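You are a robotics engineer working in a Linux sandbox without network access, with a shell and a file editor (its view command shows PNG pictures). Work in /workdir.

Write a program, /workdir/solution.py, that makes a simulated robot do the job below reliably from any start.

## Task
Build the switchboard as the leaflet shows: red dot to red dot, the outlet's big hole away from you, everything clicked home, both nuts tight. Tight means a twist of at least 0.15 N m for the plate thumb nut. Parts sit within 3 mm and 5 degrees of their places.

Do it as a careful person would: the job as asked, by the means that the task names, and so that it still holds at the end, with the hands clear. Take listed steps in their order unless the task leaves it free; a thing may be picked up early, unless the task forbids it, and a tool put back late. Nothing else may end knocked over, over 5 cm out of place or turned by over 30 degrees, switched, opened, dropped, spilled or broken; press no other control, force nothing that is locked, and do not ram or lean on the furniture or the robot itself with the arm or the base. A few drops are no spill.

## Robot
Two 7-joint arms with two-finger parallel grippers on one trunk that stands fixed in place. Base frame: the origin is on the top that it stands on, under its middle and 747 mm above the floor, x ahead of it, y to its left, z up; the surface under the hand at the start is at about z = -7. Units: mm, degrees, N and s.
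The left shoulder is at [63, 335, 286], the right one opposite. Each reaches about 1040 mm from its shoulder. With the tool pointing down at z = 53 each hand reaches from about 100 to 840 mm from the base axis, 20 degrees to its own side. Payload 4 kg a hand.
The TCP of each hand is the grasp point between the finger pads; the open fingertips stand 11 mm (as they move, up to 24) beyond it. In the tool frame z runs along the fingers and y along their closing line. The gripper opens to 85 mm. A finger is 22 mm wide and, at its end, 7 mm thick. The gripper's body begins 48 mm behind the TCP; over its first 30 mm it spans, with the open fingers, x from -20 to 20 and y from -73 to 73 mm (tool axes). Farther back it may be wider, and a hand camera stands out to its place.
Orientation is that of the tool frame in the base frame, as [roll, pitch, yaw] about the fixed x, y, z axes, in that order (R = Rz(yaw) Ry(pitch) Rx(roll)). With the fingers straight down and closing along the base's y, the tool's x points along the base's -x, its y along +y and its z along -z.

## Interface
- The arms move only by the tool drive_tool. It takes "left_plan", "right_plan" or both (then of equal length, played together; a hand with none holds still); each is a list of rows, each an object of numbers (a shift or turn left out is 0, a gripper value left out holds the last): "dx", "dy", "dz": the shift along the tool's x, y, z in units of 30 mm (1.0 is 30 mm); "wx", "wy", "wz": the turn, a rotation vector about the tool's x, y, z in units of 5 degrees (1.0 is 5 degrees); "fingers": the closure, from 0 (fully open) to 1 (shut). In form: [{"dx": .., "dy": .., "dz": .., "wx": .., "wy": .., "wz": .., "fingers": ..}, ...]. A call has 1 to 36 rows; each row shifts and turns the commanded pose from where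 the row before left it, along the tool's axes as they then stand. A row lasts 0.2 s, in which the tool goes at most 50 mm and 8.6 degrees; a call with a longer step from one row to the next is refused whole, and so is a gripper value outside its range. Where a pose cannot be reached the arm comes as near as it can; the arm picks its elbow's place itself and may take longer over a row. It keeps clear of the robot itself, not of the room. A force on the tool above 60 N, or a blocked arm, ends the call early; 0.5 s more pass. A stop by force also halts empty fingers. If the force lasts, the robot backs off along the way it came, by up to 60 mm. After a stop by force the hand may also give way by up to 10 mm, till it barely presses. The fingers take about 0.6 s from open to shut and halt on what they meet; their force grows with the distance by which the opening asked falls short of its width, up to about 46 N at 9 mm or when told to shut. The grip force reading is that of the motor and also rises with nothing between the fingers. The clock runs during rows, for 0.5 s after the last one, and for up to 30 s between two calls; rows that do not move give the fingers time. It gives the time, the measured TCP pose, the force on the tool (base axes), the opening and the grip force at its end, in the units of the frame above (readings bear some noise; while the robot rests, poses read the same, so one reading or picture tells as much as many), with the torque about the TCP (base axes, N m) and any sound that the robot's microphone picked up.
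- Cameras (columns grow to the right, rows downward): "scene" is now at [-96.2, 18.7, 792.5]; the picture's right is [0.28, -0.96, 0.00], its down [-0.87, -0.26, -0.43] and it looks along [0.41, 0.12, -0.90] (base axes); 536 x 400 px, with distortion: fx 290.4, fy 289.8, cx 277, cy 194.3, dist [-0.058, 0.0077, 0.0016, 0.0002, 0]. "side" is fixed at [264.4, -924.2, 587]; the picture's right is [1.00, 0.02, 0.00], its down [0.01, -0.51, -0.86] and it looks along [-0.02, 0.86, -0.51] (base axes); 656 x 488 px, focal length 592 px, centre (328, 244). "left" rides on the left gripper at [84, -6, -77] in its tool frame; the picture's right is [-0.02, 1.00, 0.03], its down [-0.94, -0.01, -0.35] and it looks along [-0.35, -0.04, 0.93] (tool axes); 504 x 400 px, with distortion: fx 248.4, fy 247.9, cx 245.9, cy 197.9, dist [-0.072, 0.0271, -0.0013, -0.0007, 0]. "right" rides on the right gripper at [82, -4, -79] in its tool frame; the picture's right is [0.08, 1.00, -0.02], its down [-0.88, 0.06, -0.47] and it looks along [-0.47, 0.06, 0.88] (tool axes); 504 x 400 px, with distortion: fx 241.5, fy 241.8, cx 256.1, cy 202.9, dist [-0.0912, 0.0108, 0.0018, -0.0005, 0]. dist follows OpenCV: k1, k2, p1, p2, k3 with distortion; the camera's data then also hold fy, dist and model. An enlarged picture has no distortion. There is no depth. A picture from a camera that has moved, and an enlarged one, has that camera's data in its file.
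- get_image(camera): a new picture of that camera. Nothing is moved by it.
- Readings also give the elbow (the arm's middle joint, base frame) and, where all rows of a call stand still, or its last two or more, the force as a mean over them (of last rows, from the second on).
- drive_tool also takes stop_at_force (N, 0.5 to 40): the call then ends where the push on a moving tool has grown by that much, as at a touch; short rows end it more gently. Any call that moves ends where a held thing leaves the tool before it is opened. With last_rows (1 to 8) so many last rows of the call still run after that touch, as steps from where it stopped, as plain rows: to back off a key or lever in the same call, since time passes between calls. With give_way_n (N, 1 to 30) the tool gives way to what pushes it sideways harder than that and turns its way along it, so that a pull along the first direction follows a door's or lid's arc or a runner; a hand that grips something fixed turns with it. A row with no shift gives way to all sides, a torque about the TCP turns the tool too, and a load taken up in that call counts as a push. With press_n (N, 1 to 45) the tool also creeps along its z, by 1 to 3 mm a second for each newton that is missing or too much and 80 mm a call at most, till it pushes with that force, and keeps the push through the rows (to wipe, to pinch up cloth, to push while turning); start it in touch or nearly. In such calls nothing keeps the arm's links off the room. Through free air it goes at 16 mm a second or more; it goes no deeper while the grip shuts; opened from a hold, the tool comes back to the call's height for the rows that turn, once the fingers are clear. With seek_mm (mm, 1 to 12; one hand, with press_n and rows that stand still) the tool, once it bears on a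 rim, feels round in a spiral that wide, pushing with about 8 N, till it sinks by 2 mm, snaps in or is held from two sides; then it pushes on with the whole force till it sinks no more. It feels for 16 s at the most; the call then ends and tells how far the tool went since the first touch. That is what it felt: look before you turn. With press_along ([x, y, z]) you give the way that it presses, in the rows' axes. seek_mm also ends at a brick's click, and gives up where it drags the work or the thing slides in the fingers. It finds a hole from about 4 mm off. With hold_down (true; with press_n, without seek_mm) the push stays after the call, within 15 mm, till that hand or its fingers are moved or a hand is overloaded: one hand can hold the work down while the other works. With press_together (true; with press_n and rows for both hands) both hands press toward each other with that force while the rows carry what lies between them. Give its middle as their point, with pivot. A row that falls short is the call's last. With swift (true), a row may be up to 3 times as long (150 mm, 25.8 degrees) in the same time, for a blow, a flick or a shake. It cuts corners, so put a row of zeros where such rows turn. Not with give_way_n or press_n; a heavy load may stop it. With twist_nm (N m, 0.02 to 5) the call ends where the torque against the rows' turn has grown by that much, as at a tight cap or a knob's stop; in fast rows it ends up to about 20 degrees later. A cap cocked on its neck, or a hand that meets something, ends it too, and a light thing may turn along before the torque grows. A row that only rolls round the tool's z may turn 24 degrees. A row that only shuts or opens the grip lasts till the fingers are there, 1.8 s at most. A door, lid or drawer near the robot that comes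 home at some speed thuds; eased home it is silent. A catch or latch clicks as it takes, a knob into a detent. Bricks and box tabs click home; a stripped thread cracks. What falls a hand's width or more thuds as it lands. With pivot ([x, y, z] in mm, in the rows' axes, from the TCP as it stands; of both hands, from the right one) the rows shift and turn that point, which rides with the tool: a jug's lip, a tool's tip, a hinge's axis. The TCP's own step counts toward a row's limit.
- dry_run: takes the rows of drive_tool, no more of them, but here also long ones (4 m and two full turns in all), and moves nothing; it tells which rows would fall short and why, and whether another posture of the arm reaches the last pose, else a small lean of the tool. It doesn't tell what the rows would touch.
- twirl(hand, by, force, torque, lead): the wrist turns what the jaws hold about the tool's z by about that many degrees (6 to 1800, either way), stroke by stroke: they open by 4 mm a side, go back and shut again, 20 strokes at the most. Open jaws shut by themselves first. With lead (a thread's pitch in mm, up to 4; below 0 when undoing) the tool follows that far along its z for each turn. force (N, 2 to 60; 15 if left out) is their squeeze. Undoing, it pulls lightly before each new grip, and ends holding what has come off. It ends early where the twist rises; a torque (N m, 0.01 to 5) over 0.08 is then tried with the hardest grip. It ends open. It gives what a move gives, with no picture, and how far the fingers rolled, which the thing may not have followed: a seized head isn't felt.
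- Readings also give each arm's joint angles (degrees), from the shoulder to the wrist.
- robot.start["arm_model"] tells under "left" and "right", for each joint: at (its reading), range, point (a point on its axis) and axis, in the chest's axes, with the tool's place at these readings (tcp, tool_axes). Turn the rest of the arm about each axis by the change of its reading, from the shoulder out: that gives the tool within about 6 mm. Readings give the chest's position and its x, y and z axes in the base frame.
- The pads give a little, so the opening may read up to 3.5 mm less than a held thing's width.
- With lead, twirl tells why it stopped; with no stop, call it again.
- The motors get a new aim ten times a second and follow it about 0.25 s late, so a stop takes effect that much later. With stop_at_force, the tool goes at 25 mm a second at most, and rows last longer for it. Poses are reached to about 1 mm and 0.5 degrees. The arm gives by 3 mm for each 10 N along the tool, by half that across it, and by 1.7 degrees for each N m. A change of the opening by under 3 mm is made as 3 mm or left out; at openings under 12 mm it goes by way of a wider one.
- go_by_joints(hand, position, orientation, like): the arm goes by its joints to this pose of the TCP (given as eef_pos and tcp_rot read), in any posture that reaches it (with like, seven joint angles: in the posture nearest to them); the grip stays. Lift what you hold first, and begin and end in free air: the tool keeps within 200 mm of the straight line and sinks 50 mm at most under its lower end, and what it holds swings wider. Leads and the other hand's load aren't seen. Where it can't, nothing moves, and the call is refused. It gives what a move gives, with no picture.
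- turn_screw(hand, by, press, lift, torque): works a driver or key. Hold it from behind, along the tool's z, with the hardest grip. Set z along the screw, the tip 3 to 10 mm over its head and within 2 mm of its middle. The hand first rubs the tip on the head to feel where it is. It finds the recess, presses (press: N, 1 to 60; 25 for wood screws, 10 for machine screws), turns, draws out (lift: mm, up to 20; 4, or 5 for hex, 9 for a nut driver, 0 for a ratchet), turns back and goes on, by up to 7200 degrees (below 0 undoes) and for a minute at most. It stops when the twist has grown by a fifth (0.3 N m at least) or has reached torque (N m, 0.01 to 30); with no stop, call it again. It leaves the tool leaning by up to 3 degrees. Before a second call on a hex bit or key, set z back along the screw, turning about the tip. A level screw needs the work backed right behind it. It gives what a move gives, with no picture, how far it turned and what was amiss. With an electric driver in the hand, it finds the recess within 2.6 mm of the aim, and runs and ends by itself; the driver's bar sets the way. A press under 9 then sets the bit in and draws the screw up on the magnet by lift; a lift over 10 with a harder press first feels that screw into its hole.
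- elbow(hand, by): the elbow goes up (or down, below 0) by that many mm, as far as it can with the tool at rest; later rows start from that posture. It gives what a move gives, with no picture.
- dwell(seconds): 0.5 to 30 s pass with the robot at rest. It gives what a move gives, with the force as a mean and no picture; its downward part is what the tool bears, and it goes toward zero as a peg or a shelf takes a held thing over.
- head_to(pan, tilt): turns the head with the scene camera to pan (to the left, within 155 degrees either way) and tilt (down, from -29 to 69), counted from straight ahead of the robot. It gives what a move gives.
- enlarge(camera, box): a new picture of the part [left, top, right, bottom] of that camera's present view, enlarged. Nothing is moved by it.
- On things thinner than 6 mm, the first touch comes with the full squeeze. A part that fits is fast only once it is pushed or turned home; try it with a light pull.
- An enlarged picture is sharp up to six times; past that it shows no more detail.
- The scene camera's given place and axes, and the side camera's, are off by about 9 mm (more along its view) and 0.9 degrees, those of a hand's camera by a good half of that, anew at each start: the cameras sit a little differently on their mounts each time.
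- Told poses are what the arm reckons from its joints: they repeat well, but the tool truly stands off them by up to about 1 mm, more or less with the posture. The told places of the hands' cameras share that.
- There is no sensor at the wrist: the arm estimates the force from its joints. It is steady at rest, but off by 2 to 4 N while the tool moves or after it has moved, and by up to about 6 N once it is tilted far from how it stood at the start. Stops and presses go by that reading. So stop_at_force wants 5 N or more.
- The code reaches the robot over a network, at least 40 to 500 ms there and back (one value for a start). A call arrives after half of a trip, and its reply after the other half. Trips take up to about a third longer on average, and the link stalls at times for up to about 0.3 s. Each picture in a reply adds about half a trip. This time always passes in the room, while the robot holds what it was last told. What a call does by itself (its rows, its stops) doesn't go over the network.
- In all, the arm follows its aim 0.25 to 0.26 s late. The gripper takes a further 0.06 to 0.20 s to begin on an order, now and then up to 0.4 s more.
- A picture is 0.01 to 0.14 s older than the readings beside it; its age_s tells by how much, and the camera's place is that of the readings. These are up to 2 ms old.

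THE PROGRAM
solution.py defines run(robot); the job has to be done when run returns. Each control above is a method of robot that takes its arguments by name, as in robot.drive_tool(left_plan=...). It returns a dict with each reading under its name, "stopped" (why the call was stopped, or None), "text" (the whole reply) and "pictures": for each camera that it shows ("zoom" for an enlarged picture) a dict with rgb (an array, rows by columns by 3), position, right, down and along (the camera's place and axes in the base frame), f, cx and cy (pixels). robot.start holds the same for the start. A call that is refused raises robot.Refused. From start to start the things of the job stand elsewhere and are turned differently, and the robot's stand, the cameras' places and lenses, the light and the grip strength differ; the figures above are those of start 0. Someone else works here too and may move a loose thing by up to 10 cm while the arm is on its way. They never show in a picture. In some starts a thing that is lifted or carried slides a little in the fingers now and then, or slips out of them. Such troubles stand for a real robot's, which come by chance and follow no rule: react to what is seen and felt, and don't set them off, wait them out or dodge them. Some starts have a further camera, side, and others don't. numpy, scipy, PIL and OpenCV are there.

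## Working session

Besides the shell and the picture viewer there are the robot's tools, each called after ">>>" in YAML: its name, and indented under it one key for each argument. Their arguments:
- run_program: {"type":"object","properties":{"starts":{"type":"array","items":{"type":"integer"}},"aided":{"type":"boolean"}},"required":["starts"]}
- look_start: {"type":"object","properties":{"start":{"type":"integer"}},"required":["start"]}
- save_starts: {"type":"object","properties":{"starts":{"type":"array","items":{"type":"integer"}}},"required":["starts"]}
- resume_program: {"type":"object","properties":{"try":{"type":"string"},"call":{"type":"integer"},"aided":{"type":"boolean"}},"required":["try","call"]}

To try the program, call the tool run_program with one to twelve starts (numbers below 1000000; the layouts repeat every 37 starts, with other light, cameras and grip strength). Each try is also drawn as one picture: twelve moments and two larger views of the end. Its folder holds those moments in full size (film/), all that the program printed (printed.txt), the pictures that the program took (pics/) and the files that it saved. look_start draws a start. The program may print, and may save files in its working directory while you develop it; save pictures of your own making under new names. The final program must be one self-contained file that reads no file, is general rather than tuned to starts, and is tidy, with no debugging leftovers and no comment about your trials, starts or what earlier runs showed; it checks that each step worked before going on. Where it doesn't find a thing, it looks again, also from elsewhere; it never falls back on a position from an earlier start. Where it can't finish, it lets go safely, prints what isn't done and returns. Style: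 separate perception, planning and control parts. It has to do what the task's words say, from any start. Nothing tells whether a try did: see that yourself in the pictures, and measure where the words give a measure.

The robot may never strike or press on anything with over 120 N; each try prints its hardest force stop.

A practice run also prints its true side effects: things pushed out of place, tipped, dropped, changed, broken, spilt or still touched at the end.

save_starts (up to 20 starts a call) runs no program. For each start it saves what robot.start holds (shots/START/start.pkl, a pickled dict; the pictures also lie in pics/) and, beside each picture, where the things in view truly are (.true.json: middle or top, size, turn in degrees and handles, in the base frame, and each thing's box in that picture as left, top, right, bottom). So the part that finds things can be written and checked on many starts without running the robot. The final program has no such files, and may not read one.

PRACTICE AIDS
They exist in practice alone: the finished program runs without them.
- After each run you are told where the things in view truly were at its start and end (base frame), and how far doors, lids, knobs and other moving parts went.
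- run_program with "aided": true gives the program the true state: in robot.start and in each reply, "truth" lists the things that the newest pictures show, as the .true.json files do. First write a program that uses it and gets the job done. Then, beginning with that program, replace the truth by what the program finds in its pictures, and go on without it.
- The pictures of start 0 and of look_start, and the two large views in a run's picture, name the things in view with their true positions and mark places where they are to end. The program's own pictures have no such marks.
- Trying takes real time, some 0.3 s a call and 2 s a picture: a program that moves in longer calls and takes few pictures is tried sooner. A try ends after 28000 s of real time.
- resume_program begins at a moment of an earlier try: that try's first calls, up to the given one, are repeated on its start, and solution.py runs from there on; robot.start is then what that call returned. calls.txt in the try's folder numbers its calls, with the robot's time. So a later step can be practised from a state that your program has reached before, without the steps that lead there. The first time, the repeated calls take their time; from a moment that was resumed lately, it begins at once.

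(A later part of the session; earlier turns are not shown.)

```bash
cd /workdir && cat src/a_head.py src/b_solid.py src/h_scene.py
```

```text
"""Builds the modular switchboard with two arms.

Layout of this file: geometry helpers, the shapes of the parts, perception,
planning, control, and last the job itself. Units are mm, degrees and N.
"""
import collections
import contextlib
import functools
import itertools

import cv2
import numpy as np
from scipy import ndimage
from scipy.optimize import least_squares
from scipy.spatial import ConvexHull
from scipy.spatial.transform import Rotation

HANDS = ("left", "right")
UP = np.array([0.0, 0.0, 1.0])


class Trouble(Exception):
    """A step didn't work."""


class NoView(Trouble):
    """No camera can be brought to see a place."""


# Pictures that make no sense can also upset the numerics.
SETBACKS = (Trouble, ValueError, cv2.error)


# =============================================================================
# Geometry helpers. A pose is a 4 x 4 matrix.
# =============================================================================

def shift(x=0.0, y=0.0, z=0.0):
    pose = np.eye(4)
    pose[:3, 3] = x, y, z
    return pose


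def turn(x=0.0, y=0.0, z=0.0):
    """Pose of a rotation vector."""
    pose = np.eye(4)
    pose[:3, :3] = cv2.Rodrigues(np.radians([x, y, z], dtype=float))[0]
    return pose


def poses_of(rotations, points=0.0):
    """A stack of poses."""
    poses = np.tile(np.eye(4), (len(rotations), 1, 1))
    poses[:, :3, :3], poses[:, :3, 3] = rotations.as_matrix(), points
    return poses


def turns(vectors, points=0.0):
    return poses_of(Rotation.from_rotvec(vectors, degrees=True), points)


def turn_of(pose):
    """Rotation vector of a pose."""
    return Rotation.from_matrix(pose[..., :3, :3]).as_rotvec(degrees=True)


def inverse(pose):
    return np.linalg.inv(pose)


def apply(pose, points):
    """Points moved by a pose, or by each of a stack of poses."""
    if pose.ndim == 2:
        return np.asarray(points, float) @ pose[:3, :3].T + pose[:3, 3]
    return points @ pose[:, :3, :3].transpose(0, 2, 1) + pose[:, None, :3, 3]


def norm(vectors):
    return np.linalg.norm(vectors, axis=-1)


def unit(vectors):
    return vectors / np.maximum(norm(vectors), 1e-9)[..., None]


def wrap(angle, period=360.0):
    return (angle + period / 2) % period - period / 2


def heading(vector):
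    return np.degrees(np.arctan2(vector[1], vector[0]))


def angle_between(a, b):
    return np.degrees(np.arccos(np.clip(np.sum(unit(a) * unit(b), axis=-1), -1, 1)))


def gap(a, b):
    """Distance and angle between two poses."""
    return norm(a[:3, 3] - b[:3, 3]), norm(turn_of(inverse(a) @ b))


def blend(a, b, share):
    """The pose that share of the way from a to b."""
    pose = a @ turn(*(turn_of(inverse(a) @ b) * share))
    pose[:3, 3] = a[:3, 3] + (b[:3, 3] - a[:3, 3]) * share
    return pose


def subdivide(poses, step, angle):
    """A path through the poses in steps no longer than given."""
    path = [poses[0]]
    for before, after in zip(poses, poses[1:]):
        count = int(max(np.divide(gap(before, after), (step, angle)))) + 1
        path += [blend(before, after, k / count) for k in range(1, count + 1)]
    return path


def pointing_down(point, azimuth, lean=0.0):
    """Tool pose with the camera's side toward azimuth; a lean above 0 raises that side."""
    return shift(*point) @ turn(z=azimuth) @ turn(x=180) @ turn(y=lean)


# =============================================================================
# Shapes
# =============================================================================

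class Solid:
    """A convex piece of one colour. Edges are rounded by `fillet`; `creases` are sharp edges."""

    def __init__(self, corners, colour, fillet=0.0, creases=()):
        self.corners = np.asarray(corners, float)
        self.colour, self.fillet, self.creases = colour, fillet, list(creases)
        self.core = self.corners - fillet * np.sign(self.corners - self.corners.mean(axis=0))

    def planes(self):
        return np.unique(ConvexHull(self.corners).equations.round(5), axis=0)

    def hit(self, eye, rays):
        """Distance along each ray to the solid (inf for a miss) and the face's normal."""
        slope = rays @ self.planes[:, :3].T
        reach = -(self.planes[:, :3] @ eye + self.planes[:, 3]) / np.where(slope == 0, 1e-12, slope)
        entry = np.where(slope < 0, reach, -np.inf)
        near, far = entry.max(axis=1), np.where(slope >= 0, reach, np.inf).min(axis=1)
        return np.where((near < far) & (near > 0), near, np.inf), self.planes[entry.argmax(axis=1), :3]

    def moved(self, pose):
        return Solid(apply(pose, self.corners), self.colour, self.fillet, self.creases)

    def scaled(self, scale):
        return Solid(self.corners * scale, self.colour, self.fillet * scale, self.creases)


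def block(x, y, z, colour, fillet=0.0, sharp=False):
    """A box; each extent is a (low, high) pair or a width about zero."""
    spans = [(-s / 2, s / 2) if np.isscalar(s) else s for s in (x, y, z)]
    creases = [(1, 3), (5, 7), (1, 5), (3, 7)] if sharp else ()
    return Solid(list(itertools.product(*spans)), colour, fillet, creases)


def turned(profile, colour, x=0.0, y=0.0):
    """A round piece from its (diameter, height) pairs."""
    angles = np.linspace(0, 2 * np.pi, 24, endpoint=False)
    return Solid([(x + d / 2 * np.cos(a), y + d / 2 * np.sin(a), z) for d, z in profile for a in angles], colour)


def spot(diameter, x, y, z, colour):
    return turned([(diameter, z - 0.05), (diameter, z + 0.05)], colour, x, y)


def skin(solids, spacing):
    """Points on the corners, edges and faces of solids, about that far apart."""
    points = [solid.corners for solid in solids]
    for solid in solids:
        for triangle in solid.corners[ConvexHull(solid.corners).simplices]:
            count = int(np.ceil(norm(triangle - np.roll(triangle, 1, axis=0)).max() / spacing * 1.5))
            shares = np.array([(i, j, count - i - j) for i in range(count + 1) for j in range(count + 1 - i)])
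            points.append(shares[np.argsort(shares.min(axis=1))] @ triangle / count)
    points = np.vstack(points)
    return points[np.unique(np.rint(points / spacing), axis=0, return_index=True)[1]]


def tip_reach(width):
    """How far the fingertips stand beyond the TCP at this opening."""
    return np.sqrt(56.0 ** 2 - (width / 2 - 6.5) ** 2) - 31.9


@functools.cache
def finger_shape(width, slack=0.0):
    """Pads, their backs, and two pairs of knuckles, in the tool frame."""
    tip, half = tip_reach(width), width / 2
    return [block(depth + 2 * slack, sorted((side * (half + inner - slack), side * (half + outer + slack))),
                  (tip - back - slack, tip - front + slack), "dark")
            for depth, inner, outer, front, back in ((22, 0, 7, 0, 37), (15, 7, 13, 7, 42),
                                                     (39, 1, 14, 36, 50), (39, 0, 32, 42, 64))
            for side in (-1, 1)]


@functools.cache
def hand_points(width):
    """Points of the fingers, and of the rest of the hand with its camera, in the tool frame."""
    fingers = finger_shape(width)
    body = [block(40, 112 + width / 2.5, (-85, -48), "dark"), turned([(70, -84), (88, -98), (90, -165)], "dark"),
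            block((-47, -20), 34, (-118, -80), "dark"), block((30, 72), 92, (-160, -135), "dark"),
            Solid([(x, y, z) for y in (-18, 18) for x, z in ((40, -108), (66, -75), (92, -64), (102, -90))], "dark")]
    return skin(fingers[:4], 5.0), skin(fingers[4:] + body, 13.0)


def trunk_shape():
    """The robot's fixed parts: the head's post and the arms' columns."""
    solids = [turned([(110, -12), (102, 8), (102, 48)], "robot"), block(76, 66, (48, 92), "robot"),
              block((-120, 56), 64, (92, 114), "robot")]
    for z in range(110, 780, 60):
        solids.append(block((2 - z / 4 - 12, 2 - z / 4 + 46), 42, (z, z + 60), "robot"))
    for y in (-330, 330):
        solids.append(block((4, 116), (y - 56, y + 56), (-12, 2), "robot"))
        solids += [turned([(96, z), (96, z + 55)], "robot", 60, y) for z in range(0, 330, 55)]
    return solids


def frame_shape(outer, window, z, colour):
    """Four bars round a window; both are given as (length, width)."""
    solids = []
    for side in (-0.5, 0.5):
        solids.append(block(sorted((side * window[0], side * outer[0])), outer[1], z, colour, sharp=True))
        solids.append(block(window[0], sorted((side * window[1], side * outer[1])), z, colour, sharp=True))
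    return solids


TRUNK = trunk_shape()
SHOULDERS = [turned([(130, z), (130, z + 60)], "robot", 60, y) for y in (-330, 330) for z in (220, 280)]
PITCH, STUD_X, LETTERING_Y, LEAD = 23.71, 169.4, -51.0, 1.0
DOT_X = {"box": 195.7, "grid": 153.4}
SHEET, HEAD, BOX_HEIGHT, BOARD_HEIGHT = 8.06, 14.1, 34.3, 11.8

# The leaflet: the modules from the red dot on, with their places in pitches, and all steps in their order.
ROW = [("fuse", -5.5), ("indicator", -4.5), ("outlet", -3), *(("switch", k - 1.5) for k in range(5)),
       ("bell push", 3.5), ("regulator", 5)]
Step = collections.namedtuple("Step", "name base x z clicks")
STEPS = [Step("grid", "box", 0, 0, False),
         *(Step(name, "grid", place * PITCH, SHEET, True) for name, place in ROW),
         Step("plate", "grid", 0, SHEET, False),
         Step("cap", "grid", 5 * PITCH, SHEET + HEAD, True),
         Step("carrier", "grid", -5.5 * PITCH, SHEET + HEAD + 12.1, True),
         Step("nut", "box", -STUD_X, 2 * SHEET, False),
         Step("nut", "box", STUD_X, 2 * SHEET, False)]


class Kind:
    """A sort of part. Its z points up when it is fitted, and its origin lies on its seat.

    grip: the block by which it is held. lowest: how far down the fingertips may be as it is fitted.
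    entry: how far it sinks into its place. turns: the turns about z that leave it the same; None if round.
    rails: blocks beside a window, by which it can be lifted out of a tight place.
    """

    def __init__(self, name, scale, solids, grip, lowest, entry, turns, rails=()):
        self.name, self.scale, self.lowest, self.entry, self.turns = name, scale, lowest, entry * scale, turns
        self.solids = [solid.scaled(scale) for solid in solids]
        self.corners = np.vstack([solid.corners for solid in self.solids])
        self.middle = (self.corners.min(axis=0) + self.corners.max(axis=0)) / 2
        self.size = np.ptp(self.corners, axis=0)
        (self.grip_middle, self.grip_size), *self.rails = (
            (hold.corners.mean(axis=0) * scale, np.ptp(hold.corners, axis=0) * scale) for hold in (grip, *rails))
        self.long = self.size[0] > 200
        self.entered = 5.0 if self.long else self.entry - 2.0
        self.in_row = any(name == module for module, _ in ROW)

    def skin(self):
        return skin(self.solids, 9.0)

    def specks(self):
        """Points strewn evenly over the outside: places, normals times area, and colours."""
        faces = [(solid.corners[corners], plane[:3], solid.colour) for solid in self.solids
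                 for hull in [ConvexHull(solid.corners)] for corners, plane in zip(hull.simplices, hull.equations)]
        triangles, normals, colours = map(np.array, zip(*faces))
        sides = triangles[:, 1:] - triangles[:, :1]
        areas = np.cumsum(norm(np.cross(sides[:, 0], sides[:, 1])) / 2)
        count = 3000 if self.long else 800
        draws = np.outer(np.arange(1, count + 1), [0.8191725, 0.6710436, 0.5497005]) % 1
        face = np.searchsorted(areas, draws[:, 0] * areas[-1])
        shares = np.where(draws[:, 1:].sum(axis=1, keepdims=True) > 1, 1 - draws[:, 1:], draws[:, 1:])
        points = triangles[face, 0] + np.einsum("ni,nij->nj", shares, sides[face])
        outside = np.all([np.any((points + 0.04 * normals[face]) @ solid.planes[:, :3].T + solid.planes[:, 3] > 0, 1)
                          for solid in self.solids], axis=0)
        return points[outside], normals[face][outside] * areas[-1] / count, colours[face][outside]


class Part:
    """One thing of the kit and where it is."""

    def __init__(self, kind, pose, fitted=False):
        self.kind, self.pose, self.fitted = kind, pose, fitted

    @property
    def middle(self):
        return apply(self.pose, self.kind.middle)

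    @property
    def corners(self):
        return apply(self.pose, self.kind.corners)

    def overlap(self, other):
        """The share of this part's outside that would lie well within another part."""
        points = apply(inverse(other.pose) @ self.pose, self.kind.specks[0])
        return np.mean(np.any([np.all(points @ solid.planes[:, :3].T + solid.planes[:, 3] < -1.5, axis=1)
                               for solid in other.kind.solids], axis=0))


def make_kinds(scale):
    """The kit's parts at a given scale."""
    kinds = {}

    def add(name, *shape):
        kinds[name] = Kind(name, scale, *shape)

    def module(name, units, face, turns):
        head = block(units * PITCH - 0.6, 40.3, (0, HEAD), "white", 0.8)
        body = block(units * PITCH - 4.5, 34.1, (-16.1, 0), "dark", 0.8)
        add(name, [body, head, *face], head, 3, 16.1, turns)

    def rocker(colour):
        return Solid([(x, y, HEAD + z) for x in (-8.8, 8.8) for y, z in ((-11.2, 0), (16.4, 0), (15.9, 4.4))], colour)

    def rails(x, inner, outer):
        return [block(x, (side * inner, side * outer), (0, SHEET), "") for side in (-0.5, 0.5)]

    holder = frame_shape((18.7, 34.9), (12.8, 29), (HEAD, 19.15), "dark")
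    module("fuse", 1, [*holder, block(12.8, 29, (HEAD, HEAD + 0.2), "pocket")], (0, 180))
    module("indicator", 1, [block(16, 24, (HEAD - 1, 17.1), "red", 0.8)], (0, 180))
    module("outlet", 2, [spot(7, 0, 9.1, HEAD, "dark"), *(spot(5.2, x, -7, HEAD, "dark") for x in (-9.6, 9.6))], (0,))
    module("switch", 1, [rocker("white")], (0,))
    module("bell push", 1, [rocker("blue")], (0,))
    module("regulator", 2, [turned([(6, HEAD), (6, 22.6), (4, 24.6)], "steel")], (0, 180))

    holes = [spot(7.4, x, 0, SHEET, "hole") for x in (-STUD_X, STUD_X)]
    bars = [block((k * PITCH - 1.7, k * PITCH + 1.7), 35, (0, SHEET), "grey", sharp=True)
            for k in (-5, -4, -2, -1, 0, 1, 2, 3, 4)]
    grid = frame_shape((369, 56.4), (281.2, 35), (0, SHEET), "grey") + bars
    add("grid", [*grid, *holes, spot(8.8, -DOT_X["grid"], 0, SHEET, "red")],
        block(369, 56.4, (0, SHEET), ""), 1.5, 23.5, (0,), rails((-3.4 * PITCH, -2.6 * PITCH), 35, 56.4))
    plate = frame_shape((369, 60.5), (285, 41.9), (0, SHEET), "wood")
    add("plate", plate + holes, block(369, 60.5, (0, SHEET), ""), 1.5, 19.5, (0, 180), rails(200, 41.9, 60.5))

    head = block(14.8, 30.8, (0, 9.7), "green", 1.2)
    carrier = [block(12, 28.2, (-12.1, 0), "green", 0.6), head]
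    add("carrier", carrier, head, -1, 5.1, (0, 180))
    cap = [turned([(26.8, 0), (26.8, 11.8)], "glossy"), turned([(24.7, 11.8), (24.7, 15.4), (23.2, 16.3)], "glossy"),
           spot(8, 0, 0, 0, "hole")]
    add("cap", cap, block(26.7, 26.7, (0, 12), ""), 2.5, 10.5, None)
    nut = [turned([(20.6, 4.3), (22.8, 5.4), (22.8, 14.9), (20.2, 16)], "mirror"), spot(20.3, 0, 0, 16.1, "steel"),
           turned([(17.8, 0.1), (17.8, 4.3)], "mirror"), spot(17.9, 0, 0, 0.1, "steel"),
           spot(6.9, 0, 0, 0, "hole"), spot(6.55, 0, 0, 16.2, "hole")]
    add("nut", nut, block(22.2, 22.2, (4, 16), ""), 6.5, 11, None)

    floor = -BOX_HEIGHT
    board = block(413.2, 124.9, (floor - BOARD_HEIGHT, floor), "wood", sharp=True)
    box = [board, block(294.6, 47, (floor, floor + 2), "cream"), spot(8.8, -DOT_X["box"], 0, floor, "red"),
           block(12 * PITCH, (-58.5, -34.5), (floor, floor + 0.1), "print"),
           *frame_shape((369, 60.5), (294.6, 47), (floor, 0), "cream"),
           *(turned([(5.8, 0), (5.8, 22), (4, 23.5)], "brass", x) for x in (-STUD_X, STUD_X))]
    add("box", box, board, 0, 0, (0,))
    return kinds


class Scene:
    """What is known of the table and of the things on it.

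    `parts` lists neither what a hand holds nor what is `lost`. `free` is where parts may be laid down.
    """

    def __init__(self, plan, kinds, box_pose):
        self.level, self.top, self.kinds = plan.level, plan.top, kinds
        self.box = Part(kinds["box"], box_pose, fitted=True)
        self.parts, self.lost, self.false_places = [self.box], [], []
        self.furnish(plan)

    def furnish(self, plan, guesses=()):
        self.furniture = plan.furniture([*self.parts, *guesses])
        self.free = Plan.grown(self.top, -40)
        for part in self.parts:
            self.free &= ~Plan.footprint(part.corners)

    @property
    def tall(self):
        """Where the furniture is higher than a rest."""
        return self.furniture > self.level + 13

    def named(self, name):
        return [part for part in self.parts if part.kind.name == name]

    def loose(self, name):
        return [part for part in self.named(name) if not part.fitted]

    def surplus(self, name):
        """How many more parts of a kind are known than the kit has."""
        return len(self.named(name)) - sum(step.name == name for step in STEPS)

    @property
    def small_kinds(self):
        """The kinds of the small parts that are still to be fitted."""
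        return [kind for name, kind in self.kinds.items()
                if not kind.long and len(self.loose(name)) > self.surplus(name)]

    def missing(self, long):
        return [kind for name, kind in self.kinds.items() if kind.long == long and self.surplus(name) < 0]

    def note(self, sighting):
        """Adds the part of a sighting if that is to be believed, and tells whether it is."""
        log('note', sighting.kind.name, apply(sighting.pose, sighting.kind.middle), round(angle_between(sighting.pose[:3, 2], UP)), f'm {sighting.match:.2f} s {sighting.support:.2f}', check(sighting))
        part = Part(sighting.kind, sighting.pose)
        believed = (sighting.likely and Plan.at(self.furniture, part.middle) < part.middle[2] + 100
                    and not any(other.fitted and part.overlap(other) > 0.08 for other in self.parts))
        self.parts += [part] * int(believed)
        return believed

    def reconsider(self, name):
        """Takes a module of which there is one too many, and whose face isn't up, for a missing one of its size."""
        kind = self.kinds[name]
        doubtful = [part for part in self.parts if not part.fitted and self.surplus(part.kind.name) > 0
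                    and np.array_equal(part.kind.grip_size, kind.grip_size) and part.pose[2, 2] < 0.9]
        for part in doubtful[:1]:
            part.kind = kind

    def lose(self, part):
        self.parts = [other for other in self.parts if other is not part]
        self.lost = [other for other in self.lost if other is not part] + [part]

    def heights(self, without=None):
        heights = self.furniture.copy()
        for part in self.parts:
            if part is not without:
                stand_on(heights, part.pose, part.kind.solids)
        return heights

    def supports(self):
        """The heights at which a small part would come to lie. It doesn't pass through the grid's windows."""
        heights = cv2.medianBlur(self.heights(), 5)
        for grid in self.named("grid"):
            stand_on(heights, grid.pose, [Solid(grid.kind.corners, "grey")])
        return heights

    def dress(self, views, *without):
        """Tells the views which known things they may show."""
        for view in views:
            view.others = [(part.pose, part.kind.solids) for part in self.parts if part not in without]
        return views

    def seat(self, step):
        """The pose of a step's part when it is fitted."""
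        base = self.named(step.base)[0]
        return base.pose @ shift(step.x * base.kind.scale, 0, step.z * base.kind.scale)

    def align(self, views, base):
        """Corrects the pose of the box, or of the grid with all that is clicked into it, from some views.

        Edges across the row lie close together, so the fit is begun from several places along it.
        """
        base = self.named(base)[0]
        clicked = [step.name for step in STEPS if step.clicks and step.base == base.kind.name]
        group = [base] + [part for part in self.parts if part.fitted and part.kind.name in clicked]
        solids = [solid.moved(inverse(base.pose) @ part.pose) for part in group for solid in part.kind.solids]
        self.dress(views, *group)
        fit = max((Fit(views, solids, start, (1.5, 1.5, 0.3, 0, 0, 0.4), (2.0, 1.0, 0.6), start)
                   for start in [base.pose, *(self.box.pose @ shift(x) for x in (-1.2, 0, 1.2))]),
                  key=lambda fit: fit.support - 0.02 * gap(fit.pose, self.box.pose)[0] ** 2)
        log('align', base.kind.name, (inverse(base.pose) @ fit.pose)[:3, 3], round(turn_of(inverse(base.pose) @ fit.pose)[2], 2), round(fit.support, 2), fit.count)
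        if fit.support > 0.5:
            change = fit.pose @ inverse(base.pose)
            for part in self.parts if base is self.box else group:
                part.pose = change @ part.pose if part.fitted else part.pose
        return fit.support > 0.5

    def forget_moved(self, views):
        """Drops the loose parts that the views show to be no longer at their places."""
        for part in [part for part in self.parts if not part.fitted]:
            showing = [view for view in views if view.shows(view.project(part.corners), 2).mean() > 0.7
                       and angle_between(view.eye - part.middle, UP) < 50]
            if showing:
                view = min(showing, key=lambda view: norm(view.eye - part.middle))
                score, area = Evidence(*self.dress([view], part)).score(part.kind, part.pose)
                log('still', part.kind.name, round(score / max(area, 1), 2))
                if area > 200 and score < 0.25 * area:
                    self.lose(part)

    def odd_places(self, views):
        """Points of the table, or of things on it, where the views show something like a missing small part."""
        kinds, points = self.missing(long=False), Plan.points()
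        points[..., 2] = self.supports()
        odd = Plan.blend(self.dress(views), points + 12 * UP, lambda view: [Evidence(view).oddness(kinds)])[0]
        trunk = Plan.grown(stand_on(np.full(Plan.SHAPE, -9, np.float32), np.eye(4), TRUNK) > 0, 8)
        odd = cv2.GaussianBlur(odd * (Plan.grown(self.top, -10) & ~self.tall & ~trunk), (0, 0), 6 / Plan.CELL)
        odd *= np.interp(Plan.depth_in(self.top & ~(self.tall & (points[..., 0] > 200))), (0, 70), (0.45, 1))
        for place in self.false_places:
            odd[norm(points[..., :2] - place[:2]) < 30] *= 0.4
        places = []
        while odd.max() > 0.13 and len(places) < 24:
            cell = np.unravel_index(odd.argmax(), odd.shape)
            distance = norm(points[..., :2] - points[cell][:2])
            weights = np.maximum(odd - 0.4 * odd[cell], 0)[distance < 26]
            places.append(np.append(np.average(points[distance < 26], 0, weights)[:2], points[cell][2]))
            log('odd', places[-1], round(float(odd[cell]), 2))
            odd *= ramp(norm(points[..., :2] - places[-1][:2]), 28, 48)
        return places


def rough_scene(plan):
    """A scene with the box alone, taken a little larger than usual, where a plan shows it."""
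    kinds = make_kinds(1.04)
    pose = plan.locate(kinds["box"], plan.top)
    return Scene(plan, kinds, shift(z=plan.level + BOARD_HEIGHT + BOX_HEIGHT) @ pose)
```

```bash
cd /workdir && cat src/q_look.py src/s_job.py
```

```text
class Crew:
    """Both arms. One works at a time, while the other waits out at its own side."""

    PARKING = 90

    def __init__(self, robot):
        self.link = Link(robot)
        self.arms = [Arm(self.link, name) for name in HANDS]
        self.scene = None
        self.working = None

    def unfold(self):
        """Brings the arms from any posture to where they wait."""
        for arm in self.arms:
            arm.move(shift(z=max(400 - arm.aim[2, 3], 0)) @ arm.aim)
            arm.set_fingers(85)
        for arm in sorted(self.arms, key=lambda arm: arm.side * arm.aim[1, 3]):
            arm.take_posture(sweep_pose(arm, 20, 400))
            arm.swing(20, self.PARKING)

    def engage(self, arm):
        """Makes room for an arm, or for none."""
        if self.working not in (arm, None):
            self.park(self.working)
        self.working = arm
        return arm

    def park(self, arm):
        goal, room = sweep_pose(arm, self.PARKING), Room(self.scene)
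        if not arm.travel(goal, room) and not any(arm.travel(sweep_pose(arm, bearing), room) and arm.travel(goal, room)
                                                  for bearing in (0, -45, 45)):
            arm.take_posture(shift(z=max(330 - arm.aim[2, 3], 0)) @ arm.aim)
            arm.take_posture(goal)

    def by_ease(self, point):
        """The arms, first the one that gets to a point more easily."""
        def cost(arm):
            distance = norm((point - arm.model.shoulder)[:2])
            return max(distance - 480, 0) + 0.5 * max(250 - distance, 0) + 70 * (arm is not self.working)

        return sorted(self.arms, key=cost)


class Lookout:
    """Moves the hands' cameras about to find and measure things."""

    def __init__(self, crew):
        self.crew = crew
        self.offsets = itertools.cycle((11, 5, -5))

    @property
    def scene(self):
        return self.crew.scene

    def sweep(self, arm, offset=0):
        """Wide views from an arc about the arm's column."""
        self.crew.engage(None)
        views, bearing = [], Crew.PARKING
        for stop in np.linspace(115, -60, 9) + offset:
            arm.swing(bearing, stop)
            views.append(arm.photograph())
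            bearing = stop
        self.crew.working = arm
        if not arm.palette:
            arm.swing(bearing, Crew.PARKING)
            self.crew.working, arm.palette = None, Palette(views)
            for view in views:
                view.palette = arm.palette
                view.cover(np.eye(4), TRUNK + SHOULDERS)
        return views

    def visit(self, arm, room, poses, target, span):
        """A view of the target from the first of these poses that the arm gets to."""
        for pose in poses[:40:4]:
            if self.crew.engage(arm).travel(pose, room):
                return arm.photograph(target, span)
        raise NoView(f"the {arm.name} hand finds no view of the place")

    def look_at(self, target, span, earlier):
        """A view of span mm about a target, from another direction than the earlier ones."""
        room = Room(self.scene)
        for arm in self.crew.by_ease(target):
            poses = Viewpoints(arm, room, target, (max(200, 0.7 * span), 340)).unlike(earlier, target)
            with contextlib.suppress(NoView):
                return self.visit(arm, room, poses, target, span)
        raise NoView("no hand finds a view of the place")

    def look_round(self, target, span, count, earlier=()):
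        """So many views of a target from different directions, with the earlier ones."""
        views = list(earlier)
        while len(views) < count:
            views.append(self.look_at(target, span, views))
        return views

    def look_at_ends(self, pose, x, z, span):
        """Two views of each end of a long thing."""
        ends = apply(pose, [(-x, 0, 0), (x, 0, 0)]) + z * UP
        side = self.crew.working.side if self.crew.working else 1
        return [view for end in sorted(ends, key=lambda end: -side * end[1]) for view in self.look_round(end, span, 2)]

    def survey(self):
        """Finds the table, the box and the kit, and calibrates the cameras on the way."""
        sweeps = [self.sweep(arm) for arm in self.crew.arms]
        views = sum(sweeps, [])
        self.crew.scene = rough_scene(Plan(views, -5.0))
        label_height = self.calibrate()
        for arm, sweep in zip(self.crew.arms, sweeps):
            arm.calibration.correct(sweep)
        plan = Plan(views, label_height - BOARD_HEIGHT)
        self.crew.scene = rough_scene(plan)
        pose, scale = self.find_box()
        plan.level = pose[2, 3] - (BOX_HEIGHT + BOARD_HEIGHT) * scale
        self.crew.scene = Scene(plan, make_kinds(scale), pose)
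        self.find_long_parts(plan, plan.top)
        self.find_small_parts(views)
        if self.scene.missing(long=False) or self.scene.missing(long=True):
            self.search_table()

    def calibrate(self):
        """Finds how the arms and their cameras truly sit from the lettering on the board, and gives its height."""
        arms, room = self.crew.arms, Room(self.scene)
        label = min((self.scene.box.pose @ shift(place * PITCH, LETTERING_Y, -BOX_HEIGHT) for place in (-3, 3.8)),
                    key=lambda pose: abs(pose[1, 3]))
        target, views = label[:3, 3], [[] for _ in arms]
        for count in (12, 17, 24):
            for arm, own in zip(arms, views):
                choice = Viewpoints(arm, room, target + 3 * UP, (150, 350), 32)
                while len(own) < count:
                    own.append(self.visit(arm, room, choice.most_varied(own) if own else choice.unlike(own, target),
                                          target, 150))
            calibrations, height, error = calibrate([arm.model for arm in arms], views, label)
            log('calib', *((c.mount[:3, 3], turn_of(c.mount), (c.zeros * 100).astype(int)) for c in calibrations), round(height, 2), round(error, 2))
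            if error < 0.6:
                for arm, calibration in zip(arms, calibrations):
                    arm.calibration = calibration
                return height
        raise Trouble("the cameras couldn't be calibrated")

    def find_box(self):
        """The box's pose and the kit's scale."""
        views = []
        for x in (165, 150, 180):
            views += self.look_at_ends(self.scene.box.pose, x, 26, 170)
            support, pose, scale = measure_box(views, self.scene.box.pose)
            log('box', pose[:3, 3], round(heading(pose[:3, 0]), 2), round(scale, 4), round(support, 2))
            if support > 0.88 - len(views) / 50:
                return pose, scale
        raise Trouble("the box wasn't found")

    def find_long_parts(self, plan, ground):
        guesses = []
        for kind in self.scene.missing(long=True):
            pose = plan.locate(kind, ground, self.scene.parts + guesses)
            guesses.append(Part(kind, shift(z=self.scene.level + 6) @ pose))
        self.scene.furnish(plan, guesses)
        for guess in guesses:
            with contextlib.suppress(NoView):
                if not self.inspect_long(guess):
                    self.search_long(guess, self.look_round(guess.middle + 15 * UP, 420, 3))
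        self.scene.furnish(plan)

    def find_small_parts(self, views, near=None):
        """Inspects what the views show of missing small parts, the clearest places first, from side to side."""
        places = self.scene.odd_places(views) if self.scene.missing(long=False) else []
        places = [place for place in places if near is None or norm(place - near) < 220]
        patience = len(self.scene.false_places) + 6
        while places and self.scene.missing(long=False) and len(self.scene.false_places) < patience:
            wanted = -sum(self.scene.surplus(kind.name) for kind in self.scene.missing(long=False))
            side = self.crew.working.side if self.crew.working else 1
            batch = sorted(places[:wanted], key=lambda place: -side * place[1])
            self.scene.false_places += [place for place in batch if not self.inspect_small(place)]
            del places[:wanted]

    def inspect_long(self, guess):
        """Looks closely at the ends of a long part, and tells whether it was found there."""
        views = self.scene.dress(self.look_at_ends(guess.pose, 140 * guess.kind.scale, 12, 130))
        return self.scene.note(measure_long_part(views, guess))

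    def search_long(self, part, views):
        """Inspects the place near a long part's last one where wide views seem to show it."""
        self.inspect_long(Part(part.kind, find_long_part(self.scene.dress(views), part, self.scene.heights())))

    def inspect_small(self, place):
        """Looks closely at a place, and tells whether a small part was found there."""
        kinds, wanted = self.scene.small_kinds, self.scene.missing(long=False)
        try:
            views = self.scene.dress(self.look_round(place + 12 * UP, 85, 2))
            sighting = recognise(views, kinds, wanted, place)
            if not sighting.sure and sighting.match > 0.1 and sighting.support > 0.2:
                views = self.scene.dress(self.look_round(place + 12 * UP, 100, 3, views))
                sighting = recognise(views, kinds, wanted, place, anyhow=True)
        except NoView:
            return False
        return self.scene.note(sighting)

    def search_near(self, part):
        """Looks for a lost part about the place where it last was."""
        target = part.middle
        target[2] = Plan.at(self.scene.supports(), target) + 15
        if not part.kind.long:
            views = self.scene.dress(self.look_round(target, 110, 2))
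            sighting = follow_down(views, part, np.clip(part.middle[2] - target[2] + 15, 0, 60), (3, 3, 4, 5, 5, 5))
            if sighting.support > 0.8 and sighting.match > 0.05 and self.scene.note(sighting):
                return
        views = self.look_round(target, 420, 3)
        self.scene.forget_moved(views)
        if part.kind.long:
            self.search_long(part, views)
        self.find_small_parts(views, target)

    def search_table(self):
        """Looks over the whole table again, from other places than before."""
        offset = next(self.offsets)
        views = [view for arm in self.crew.arms for view in self.sweep(arm, offset)]
        self.scene.forget_moved(views)
        self.scene.parts = [part for part in self.scene.parts if part.fitted or self.scene.surplus(part.kind.name) <= 0]
        if self.scene.missing(long=True):
            self.find_long_parts(Plan(views, self.scene.level), self.scene.top & ~self.scene.tall)
        self.find_small_parts(views)

    def find(self, name):
        """The loose parts of a kind. What is lost is first looked for nearby, then everywhere."""
        while self.scene.lost:
            part = self.scene.lost.pop()
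            if self.scene.surplus(part.kind.name) < 0:
                self.search_near(part)
        if not self.scene.loose(name):
            self.search_table()
        if not self.scene.loose(name):
            self.scene.reconsider(name)
        if not self.scene.loose(name):
            raise Trouble(f"the {name} is nowhere to be seen")
        return self.scene.loose(name)

    def measure(self, part, base):
        """A sighting of a part from close by, about where it is thought to be on a base, which is measured too."""
        if part.kind.long:
            views = self.look_at_ends(part.pose, 150 * part.kind.scale, 26, 130)
        else:
            views = self.look_round(part.middle + 15 * UP, 100, 2)
        self.scene.align(views, base)
        if part.kind.name in DOT_X:
            part.pose = red_dot_first(views, part)
        slack = (2, 2, 3, 4, 1, 0.5) if part.kind.long else (2, 2, 3, 4, 4, 3)
        return follow(self.scene.dress(views, part), part, slack, part.pose)


# =============================================================================
# The job
# =============================================================================

def do_step(fitter, step):
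    """Fits a step's part, trying anew after each trouble, and tells whether that worked."""
    seat, troubles = fitter.scene.seat(step), 0
    for _ in range(24):
        try:
            parts = sorted(fitter.lookout.find(step.name),
                           key=lambda part: (turns_to_go(part.pose), gap(part.pose, seat)[0]))
            if fitter.advance(parts[troubles // 4 % len(parts)], step, troubles):
                return True
        except SETBACKS as trouble:
            print(f"Trying again: {trouble}.")
            troubles += 1
            with contextlib.suppress(*SETBACKS):
                fitter.recover(step)
    return False


def run(robot):
    crew = Crew(robot)
    lookout = Lookout(crew)
    to_do = list(STEPS)
    try:
        crew.unfold()
        lookout.survey()
        fitter = Fitter(crew, lookout)
        while to_do and do_step(fitter, to_do[0]):
            del to_do[0]
        crew.engage(None)
    except SETBACKS as trouble:
        print(f"Stopped: {trouble}.")
    print("Not done: " + ", ".join(step.name for step in to_do) if to_do else "The switchboard is built.")
```

```bash
cd /workdir && cat src/r_handle.py
```

```text
class Fitter:
    """Takes parts up, lays them down and fits them."""

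    HOVER = 55.0
    # Shifts along and across the row, and turns, that are tried when a part doesn't enter its seat.
    NUDGES = [(0, 0, 0), (0, 0, 0), (1, 0, 0), (-1, 0, 0), (0, 0, 0.3), (0, 0, -0.3), (0, 0.8, 0), (0, -0.8, 0)]

    def __init__(self, crew, lookout):
        self.crew, self.lookout, self.scene = crew, lookout, crew.scene
        self.snaps_before_step = crew.link.snaps

    def advance(self, part, step, whim):
        """Makes the next move of a part toward its seat, and tells whether that was meant to fit it."""
        seat = self.scene.seat(step)
        planner = Planner(self.crew, part, seat)
        for move in planner.moves(whim):
            arm, grasp = self.crew.engage(move.arm), move.grasp
            log('move', step.name, arm.name, round(move.cost, 1), 'final' if move.final else move.place[:3, 3], 'lean', round(angle_between(grasp.pose[:3, 2], -UP)), 'w', round(grasp.width), round(grasp.opening), 'togo', turns_to_go(move.place))
            if arm.travel(grasp.above(self.HOVER), Room(self.scene), then=[grasp.pose]):
                break
        else:
            if not (part.kind.long or self.has_entered(part, step)):
                self.drag_out(part, planner.drags(whim))
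            self.scene.lose(part)
            raise Trouble(f"no hand can take the {step.name} as it lies")
        arm.set_fingers(grasp.opening)
        self.confirm(arm, part, grasp)
        self.grip(arm, part, grasp)
        if not (move.final or self.lift(arm)):
            raise Trouble(f"the {step.name} is stuck")
        if move.relay:
            self.hand_over(arm, move.place, move.relay)
            move = move.relay
        if move.final:
            self.fit(move.arm, step, inverse(seat) @ move.place)
        else:
            self.lay_down(arm, move.place)
        return move.final

    def drag_out(self, part, drags):
        """Draws a part away from what stands beside it. It then has to be found anew."""
        for arm, start, end in drags:
            self.crew.engage(arm).set_fingers(0)
            if arm.travel(shift(z=self.HOVER) @ start, Room(self.scene), then=[start, end]):
                self.scene.lose(part)
                arm.trim(shift(z=20) @ start)
                if arm.feel(shift(z=-12) @ start, 2.5) and arm.aim[2, 3] < start[2, 3] + 4:
                    arm.press(8, shift(z=arm.aim[2, 3] - start[2, 3]) @ end)
                log('dragged', start[:3, 3], end[:3, 3], arm.pose[:3, 3], round(angle_between(start[:3, 2], -UP)))
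                arm.rise(self.HOVER)
                return

    def confirm(self, arm, part, grasp):
        """Checks from just above it that a part is still there, and moves the grasp along with it."""
        views = self.scene.dress([arm.photograph(part.middle, 400 if part.kind.long else 95)], part)
        slack = (4, 3, 0, 2, 0.3, 1) if part.kind.long else (4, 4, 0, 4, 4, 8)
        sighting = follow(views, part, slack, turn(z=heading(part.pose[:3, 0])))
        change = sighting.pose @ inverse(part.pose)
        log('confirm', apply(change, part.middle) - part.middle, turn_of(change), f'm {sighting.match:.2f} s {sighting.support:.2f}', check(sighting))
        if not sighting.likely:
            self.scene.lose(part)
            raise Trouble(f"the {part.kind.name} isn't where it was")
        part.pose = sighting.pose
        truer = part.kind.in_row and truer_look_alike(*views, part, self.scene.small_kinds)
        if truer:
            part.kind, part.pose = truer
            raise Trouble(f"the {grasp.kind.name} was misjudged")
        if np.any(np.greater(gap(grasp.pose, change @ grasp.pose), (6, 12))):
            raise Trouble(f"the {part.kind.name} has shifted")
        grasp.pose = change @ grasp.pose

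    def grip(self, arm, part, grasp):
        arm.trim(grasp.above(28))
        if arm.feel(grasp.pose, 4, 8) and gap(arm.pose, grasp.pose)[0] > 3:
            self.scene.lose(part)
            raise Trouble(f"the fingers met something beside the {part.kind.name}")
        arm.set_fingers(0)
        log('grip', round(arm.width - grasp.width, 1), (inverse(arm.pose) @ grasp.pose)[:3, 3], arm.read('ft_force'), arm.read('finger_force'))
        if not grasp.agrees_with(arm.width):
            self.scene.lose(part)
            arm.set_fingers(grasp.opening)
            raise Trouble(f"the fingers didn't get the {part.kind.name}")
        missed = inverse(arm.pose) @ grasp.pose
        grasp.within = shift(missed[0, 3], 0, missed[2, 3]) @ turn(y=turn_of(missed)[1]) @ grasp.within
        self.scene.parts.remove(part)
        arm.load = grasp

    @staticmethod
    def lift(arm):
        """Lifts the held part clear, unless it is stuck, and tells whether it came."""
        if arm.feel(shift(z=10) @ arm.aim, 3, 12):
            return False
        arm.rise(15)
        return True

    def carry(self, arm, place, height):
        """Brings the held part so high above a place."""
        goal = place @ inverse(arm.load.within)
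        if not arm.travel(shift(z=height) @ goal, Room(self.scene), then=[goal]):
            raise Trouble(f"the {arm.name} hand finds no way with the {arm.load.kind.name}")

    def hand_over(self, giver, meeting, relay):
        """Passes the held grid in free air to the other hand, which first sees at which end its dot is.

        The hand that ends up empty goes aside.
        """
        taker, grasp, back = relay.arm, relay.grasp, shift(z=-170)
        self.carry(giver, meeting, 0)
        goal = giver.held.pose @ inverse(grasp.within)
        taker.set_fingers(85)
        try:
            if not taker.travel(goal @ back, Room(self.scene), then=[goal]):
                raise Trouble(f"the {taker.name} hand finds no way to the other")
            grasp.within = inverse(goal) @ red_dot_first([taker.photograph()], giver.held)
            log('dot', turn_of(inverse(giver.held.pose) @ goal @ grasp.within))
            giver.load.within = inverse(giver.pose) @ goal @ grasp.within
            if not grasp.suits_seat:
                raise Trouble(f"the {grasp.kind.name} was misjudged")
            taker.move(goal @ shift(z=-25), step=20)
            taker.feel(goal, 3, 8)
            taker.set_fingers(0)
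            log('taken', round(taker.width - grasp.width, 1), (inverse(taker.pose) @ goal)[:3, 3], taker.read('ft_force'), giver.read('ft_force'))
            if not grasp.agrees_with(taker.width):
                raise Trouble(f"the {taker.name} hand didn't get the {grasp.kind.name}")
            giver.load, taker.load, self.crew.working = None, grasp, taker
        finally:
            empty = giver if taker.load else taker
            empty.set_fingers(85)
            empty.move(empty.aim @ back, step=20)
            self.crew.park(empty)

    def check_load(self, arm):
        """Sees how the held part sits in the fingers by now."""
        held = arm.held
        views = self.scene.dress([arm.photograph(held.middle, 400 if held.kind.long else 80)])
        slack = (2, 1, 3, 1, 3, 0.5) if held.kind.long else (2, 1, 2, 1, 6, 1)
        sighting = follow_down(views, held, 4 if held.kind.long else 11, slack, turn(z=heading(arm.pose[:3, 1]) - 90))
        log('load', (inverse(arm.pose) @ sighting.pose)[:3, 3] - arm.load.within[:3, 3], turn_of(inverse(arm.pose) @ sighting.pose @ inverse(arm.load.within)), f'm {sighting.match:.2f} s {sighting.support:.2f}', check(sighting))
        if sighting.likely:
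            arm.load.within = inverse(arm.pose) @ sighting.pose

    def lay_down(self, arm, place):
        self.carry(arm, place, 20)
        goal = place @ inverse(arm.load.within)
        arm.trim(shift(z=10) @ goal, 1.0)
        arm.feel(shift(z=-3) @ goal, 1.0)
        log('laid', arm.pose[:3, 3] - goal[:3, 3], arm.read('ft_force'))
        self.release(arm, Part(arm.load.kind, place))

    def release(self, arm, part):
        opening, arm.load = arm.load.opening, None
        self.scene.parts.append(part)
        arm.set_fingers(opening)
        arm.rise(self.HOVER)
        return part

    def fit(self, arm, step, spin):
        """Puts the held part into its seat, turned by spin, and makes it fast there."""
        snaps = arm.link.snaps
        if (step.name == "nut" or not self.has_entered(arm.held, step)) and self.lift(arm):
            self.insert(arm, step, spin)
        elif misfit(arm.held, self.scene.seat(step))[0] > 5:
            raise Trouble(f"the {step.name} is stuck")
        if step.clicks:
            self.click_home(arm, step, snaps)
        elif step.name == "nut":
            self.tighten(arm, step)
        else:
            self.settle(arm, step)

    def height(self, part, step):
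        """How far a part is above its seat."""
        return part.pose[2, 3] - self.scene.seat(step)[2, 3]

    def has_entered(self, part, step):
        """Whether a part stands the right way round in its seat, if not all the way down."""
        aside, above = misfit(part, self.scene.seat(step))
        return aside < 4 and above < part.kind.entered

    def insert(self, arm, step, spin):
        """Lowers the held part into its seat, feeling round for it where it bears on the rim."""
        kind = arm.load.kind
        self.carry(arm, self.scene.seat(step) @ spin, kind.entry + 24)
        for x, y, yaw in self.NUDGES:
            self.check_load(arm)
            view = arm.photograph(self.scene.seat(step)[:3, 3], 400 if kind.long else 170)
            view.cover(arm.held.pose, kind.solids)
            self.scene.align([view], step.base)
            goal = self.scene.seat(step) @ shift(x, y) @ turn(z=yaw) @ spin @ inverse(arm.load.within)
            if arm.feel(shift(z=kind.entry + 4) @ goal, 4, 10):
                raise Trouble(f"something is in the way of the {step.name}")
            arm.trim(shift(z=kind.entry + 3) @ goal, 0.25 if kind.long else 0.5)
            log('trimmed', arm.pose[:3, 3] - goal[:3, 3], turn_of(arm.pose @ inverse(goal)))
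            arm.feel(shift(z=-1) @ goal)
            log('felt', (inverse(self.scene.seat(step)) @ arm.held.pose)[:3, 3], arm.read('ft_force'), arm.read('moment'))
            for options in [{}] + [{"seek_mm": 3}] * (kind.name != "nut"):
                if self.height(arm.held, step) > kind.entered:
                    arm.press(12, **options)
                    log('sought', options, (inverse(self.scene.seat(step)) @ arm.held.pose)[:3, 3])
            if self.height(arm.held, step) <= kind.entered:
                return
            if arm.feel(shift(z=kind.entry + 16) @ goal, 3, 12):
                break
        raise Trouble(f"the {step.name} doesn't go into its place")

    def click_home(self, arm, step, snaps):
        """Presses a part till it snaps, first in the grip, then with shut fingers."""
        for force in (22, 34, 45):
            if arm.link.snaps == snaps:
                arm.press(force)
                log('pressed', force, (inverse(self.scene.seat(step)) @ arm.held.pose)[:3, 3])
        part = arm.held
        if arm.link.snaps > snaps and self.height(part, step) < 4:
            self.accept(part, step)
        self.release(arm, part)
        if not part.fitted:
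            self.push(arm, Part(part.kind, self.scene.seat(step)))
            self.verify(part, step, 2.5 if arm.link.snaps > self.snaps_before_step else 0.8)

    def push(self, arm, part):
        """Presses on the top of a part with shut fingers."""
        top = [*part.pose[:2, 3], part.corners[:, 2].max() + tip_reach(0)]
        goal = pointing_down(top, heading(arm.aim[:3, 0]))
        arm.set_fingers(0)
        if arm.travel(shift(z=20) @ goal, Room(self.scene), then=[goal]):
            arm.trim(shift(z=8) @ goal)
            if arm.feel(shift(z=-8) @ goal):
                arm.press(45)
            log('pushed', arm.pose[:3, 3] - goal[:3, 3])
            arm.rise(self.HOVER)
        arm.set_fingers(85)

    def settle(self, arm, step):
        """Beds the grid or the plate."""
        arm.press(15)
        log('pressed', (inverse(self.scene.seat(step)) @ arm.held.pose)[:3, 3])
        self.verify(self.release(arm, arm.held), step, 2.8)

    def tighten(self, arm, step):
        """Screws the held nut down, with the hand as upright as it can be, till it takes the torque without turning."""
        part, width, arm.load = arm.held, arm.load.width, None
        self.scene.parts.append(part)
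        arm.set_fingers(width + 10)
        upright = pointing_down([*self.scene.seat(step)[:2, 3], arm.aim[2, 3]], heading(arm.aim[:3, 0]))
        reached = np.isfinite(arm.model.postures(upright[None])[1][0]) and arm.can_follow([upright])
        hold, tight = upright if reached else arm.aim, False
        for _ in range(7):
            arm.trim(hold @ turn(z=heading((inverse(hold) @ arm.aim)[:3, 0])))
            rolled, stopped = arm.screw(900, 0.25)
            log('twirl', reached, rolled, stopped, arm.pose[:3, 3] - hold[:3, 3], turn_of(arm.pose @ inverse(hold)), arm.width)
            sunk = shift(z=-np.clip(self.height(part, step), 0, LEAD * rolled / 360))
            part.pose, hold = sunk @ part.pose, sunk @ hold
            resists = "torque asked for" in str(stopped)
            tight = resists and rolled < 30
            if tight or (stopped and not resists):
                break
            if resists:
                arm.screw(30, 0.34)
        arm.rise(self.HOVER)
        arm.set_fingers(width + 20)
        if not tight:
            self.scene.lose(part)
            raise Trouble("the nut doesn't get tight")
        self.verify(part, step, 2.8)

    def verify(self, part, step, tolerance):
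        """Counts a part as fitted if it is seen in its seat, at most so much too high."""
        sighting = self.lookout.measure(part, step.base)
        part.pose = sighting.pose
        aside, above = misfit(part, self.scene.seat(step))
        log('verify', step.name, tolerance, round(aside, 1), round(above, 1), f'm {sighting.match:.2f} s {sighting.support:.2f}', check(sighting))
        if not sighting.likely or aside > 4:
            self.scene.lose(part)
            raise Trouble(f"the {step.name} isn't in its place")
        if above > tolerance:
            raise Trouble(f"the {step.name} isn't home")
        self.accept(part, step)

    def accept(self, part, step):
        part.pose, part.fitted = self.scene.seat(step), True
        self.snaps_before_step = self.crew.link.snaps

    def recover(self, step):
        """Lays down what the working hand still holds, and brings the hand up into free air."""
        arm = self.crew.working or self.crew.arms[0]
        if arm.load and arm.load.agrees_with(arm.width):
            with contextlib.suppress(Trouble):
                self.put_aside(arm, step)
        if arm.load:
            self.let_go(arm)
        arm.aim = arm.pose
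        lack = max(30 - Room(self.scene).spare(arm.aim, arm.width), self.scene.level + 100 - arm.aim[2, 3])
        arm.rise(np.clip(lack, 0, 100))

    def put_aside(self, arm, step):
        """Lays the held part on a free spot, or leaves it where it is if it sits in its seat or is stuck."""
        low = Room(self.scene).spare(arm.pose, arm.width, arm.load) < 3
        if self.has_entered(arm.held, step) or (low and not self.lift(arm)):
            self.release(arm, arm.held)
            return
        for place in Planner(self.crew, arm.held, self.scene.seat(step)).places_aside(arm):
            goal = place @ inverse(arm.load.within)
            if arm.travel(shift(z=20) @ goal, Room(self.scene), then=[goal]):
                self.lay_down(arm, place)
                return

    def let_go(self, arm):
        """Gives up a load that is gone, or lowers it till it rests and opens the fingers."""
        part, arm.load = arm.held, None
        self.scene.lose(part)
        if arm.width > 5:
            arm.feel(shift(z=-max(Room(self.scene).spare(arm.aim, arm.width), 0.5)) @ arm.aim, 3, 7)
            arm.set_fingers(arm.width + 12)
```

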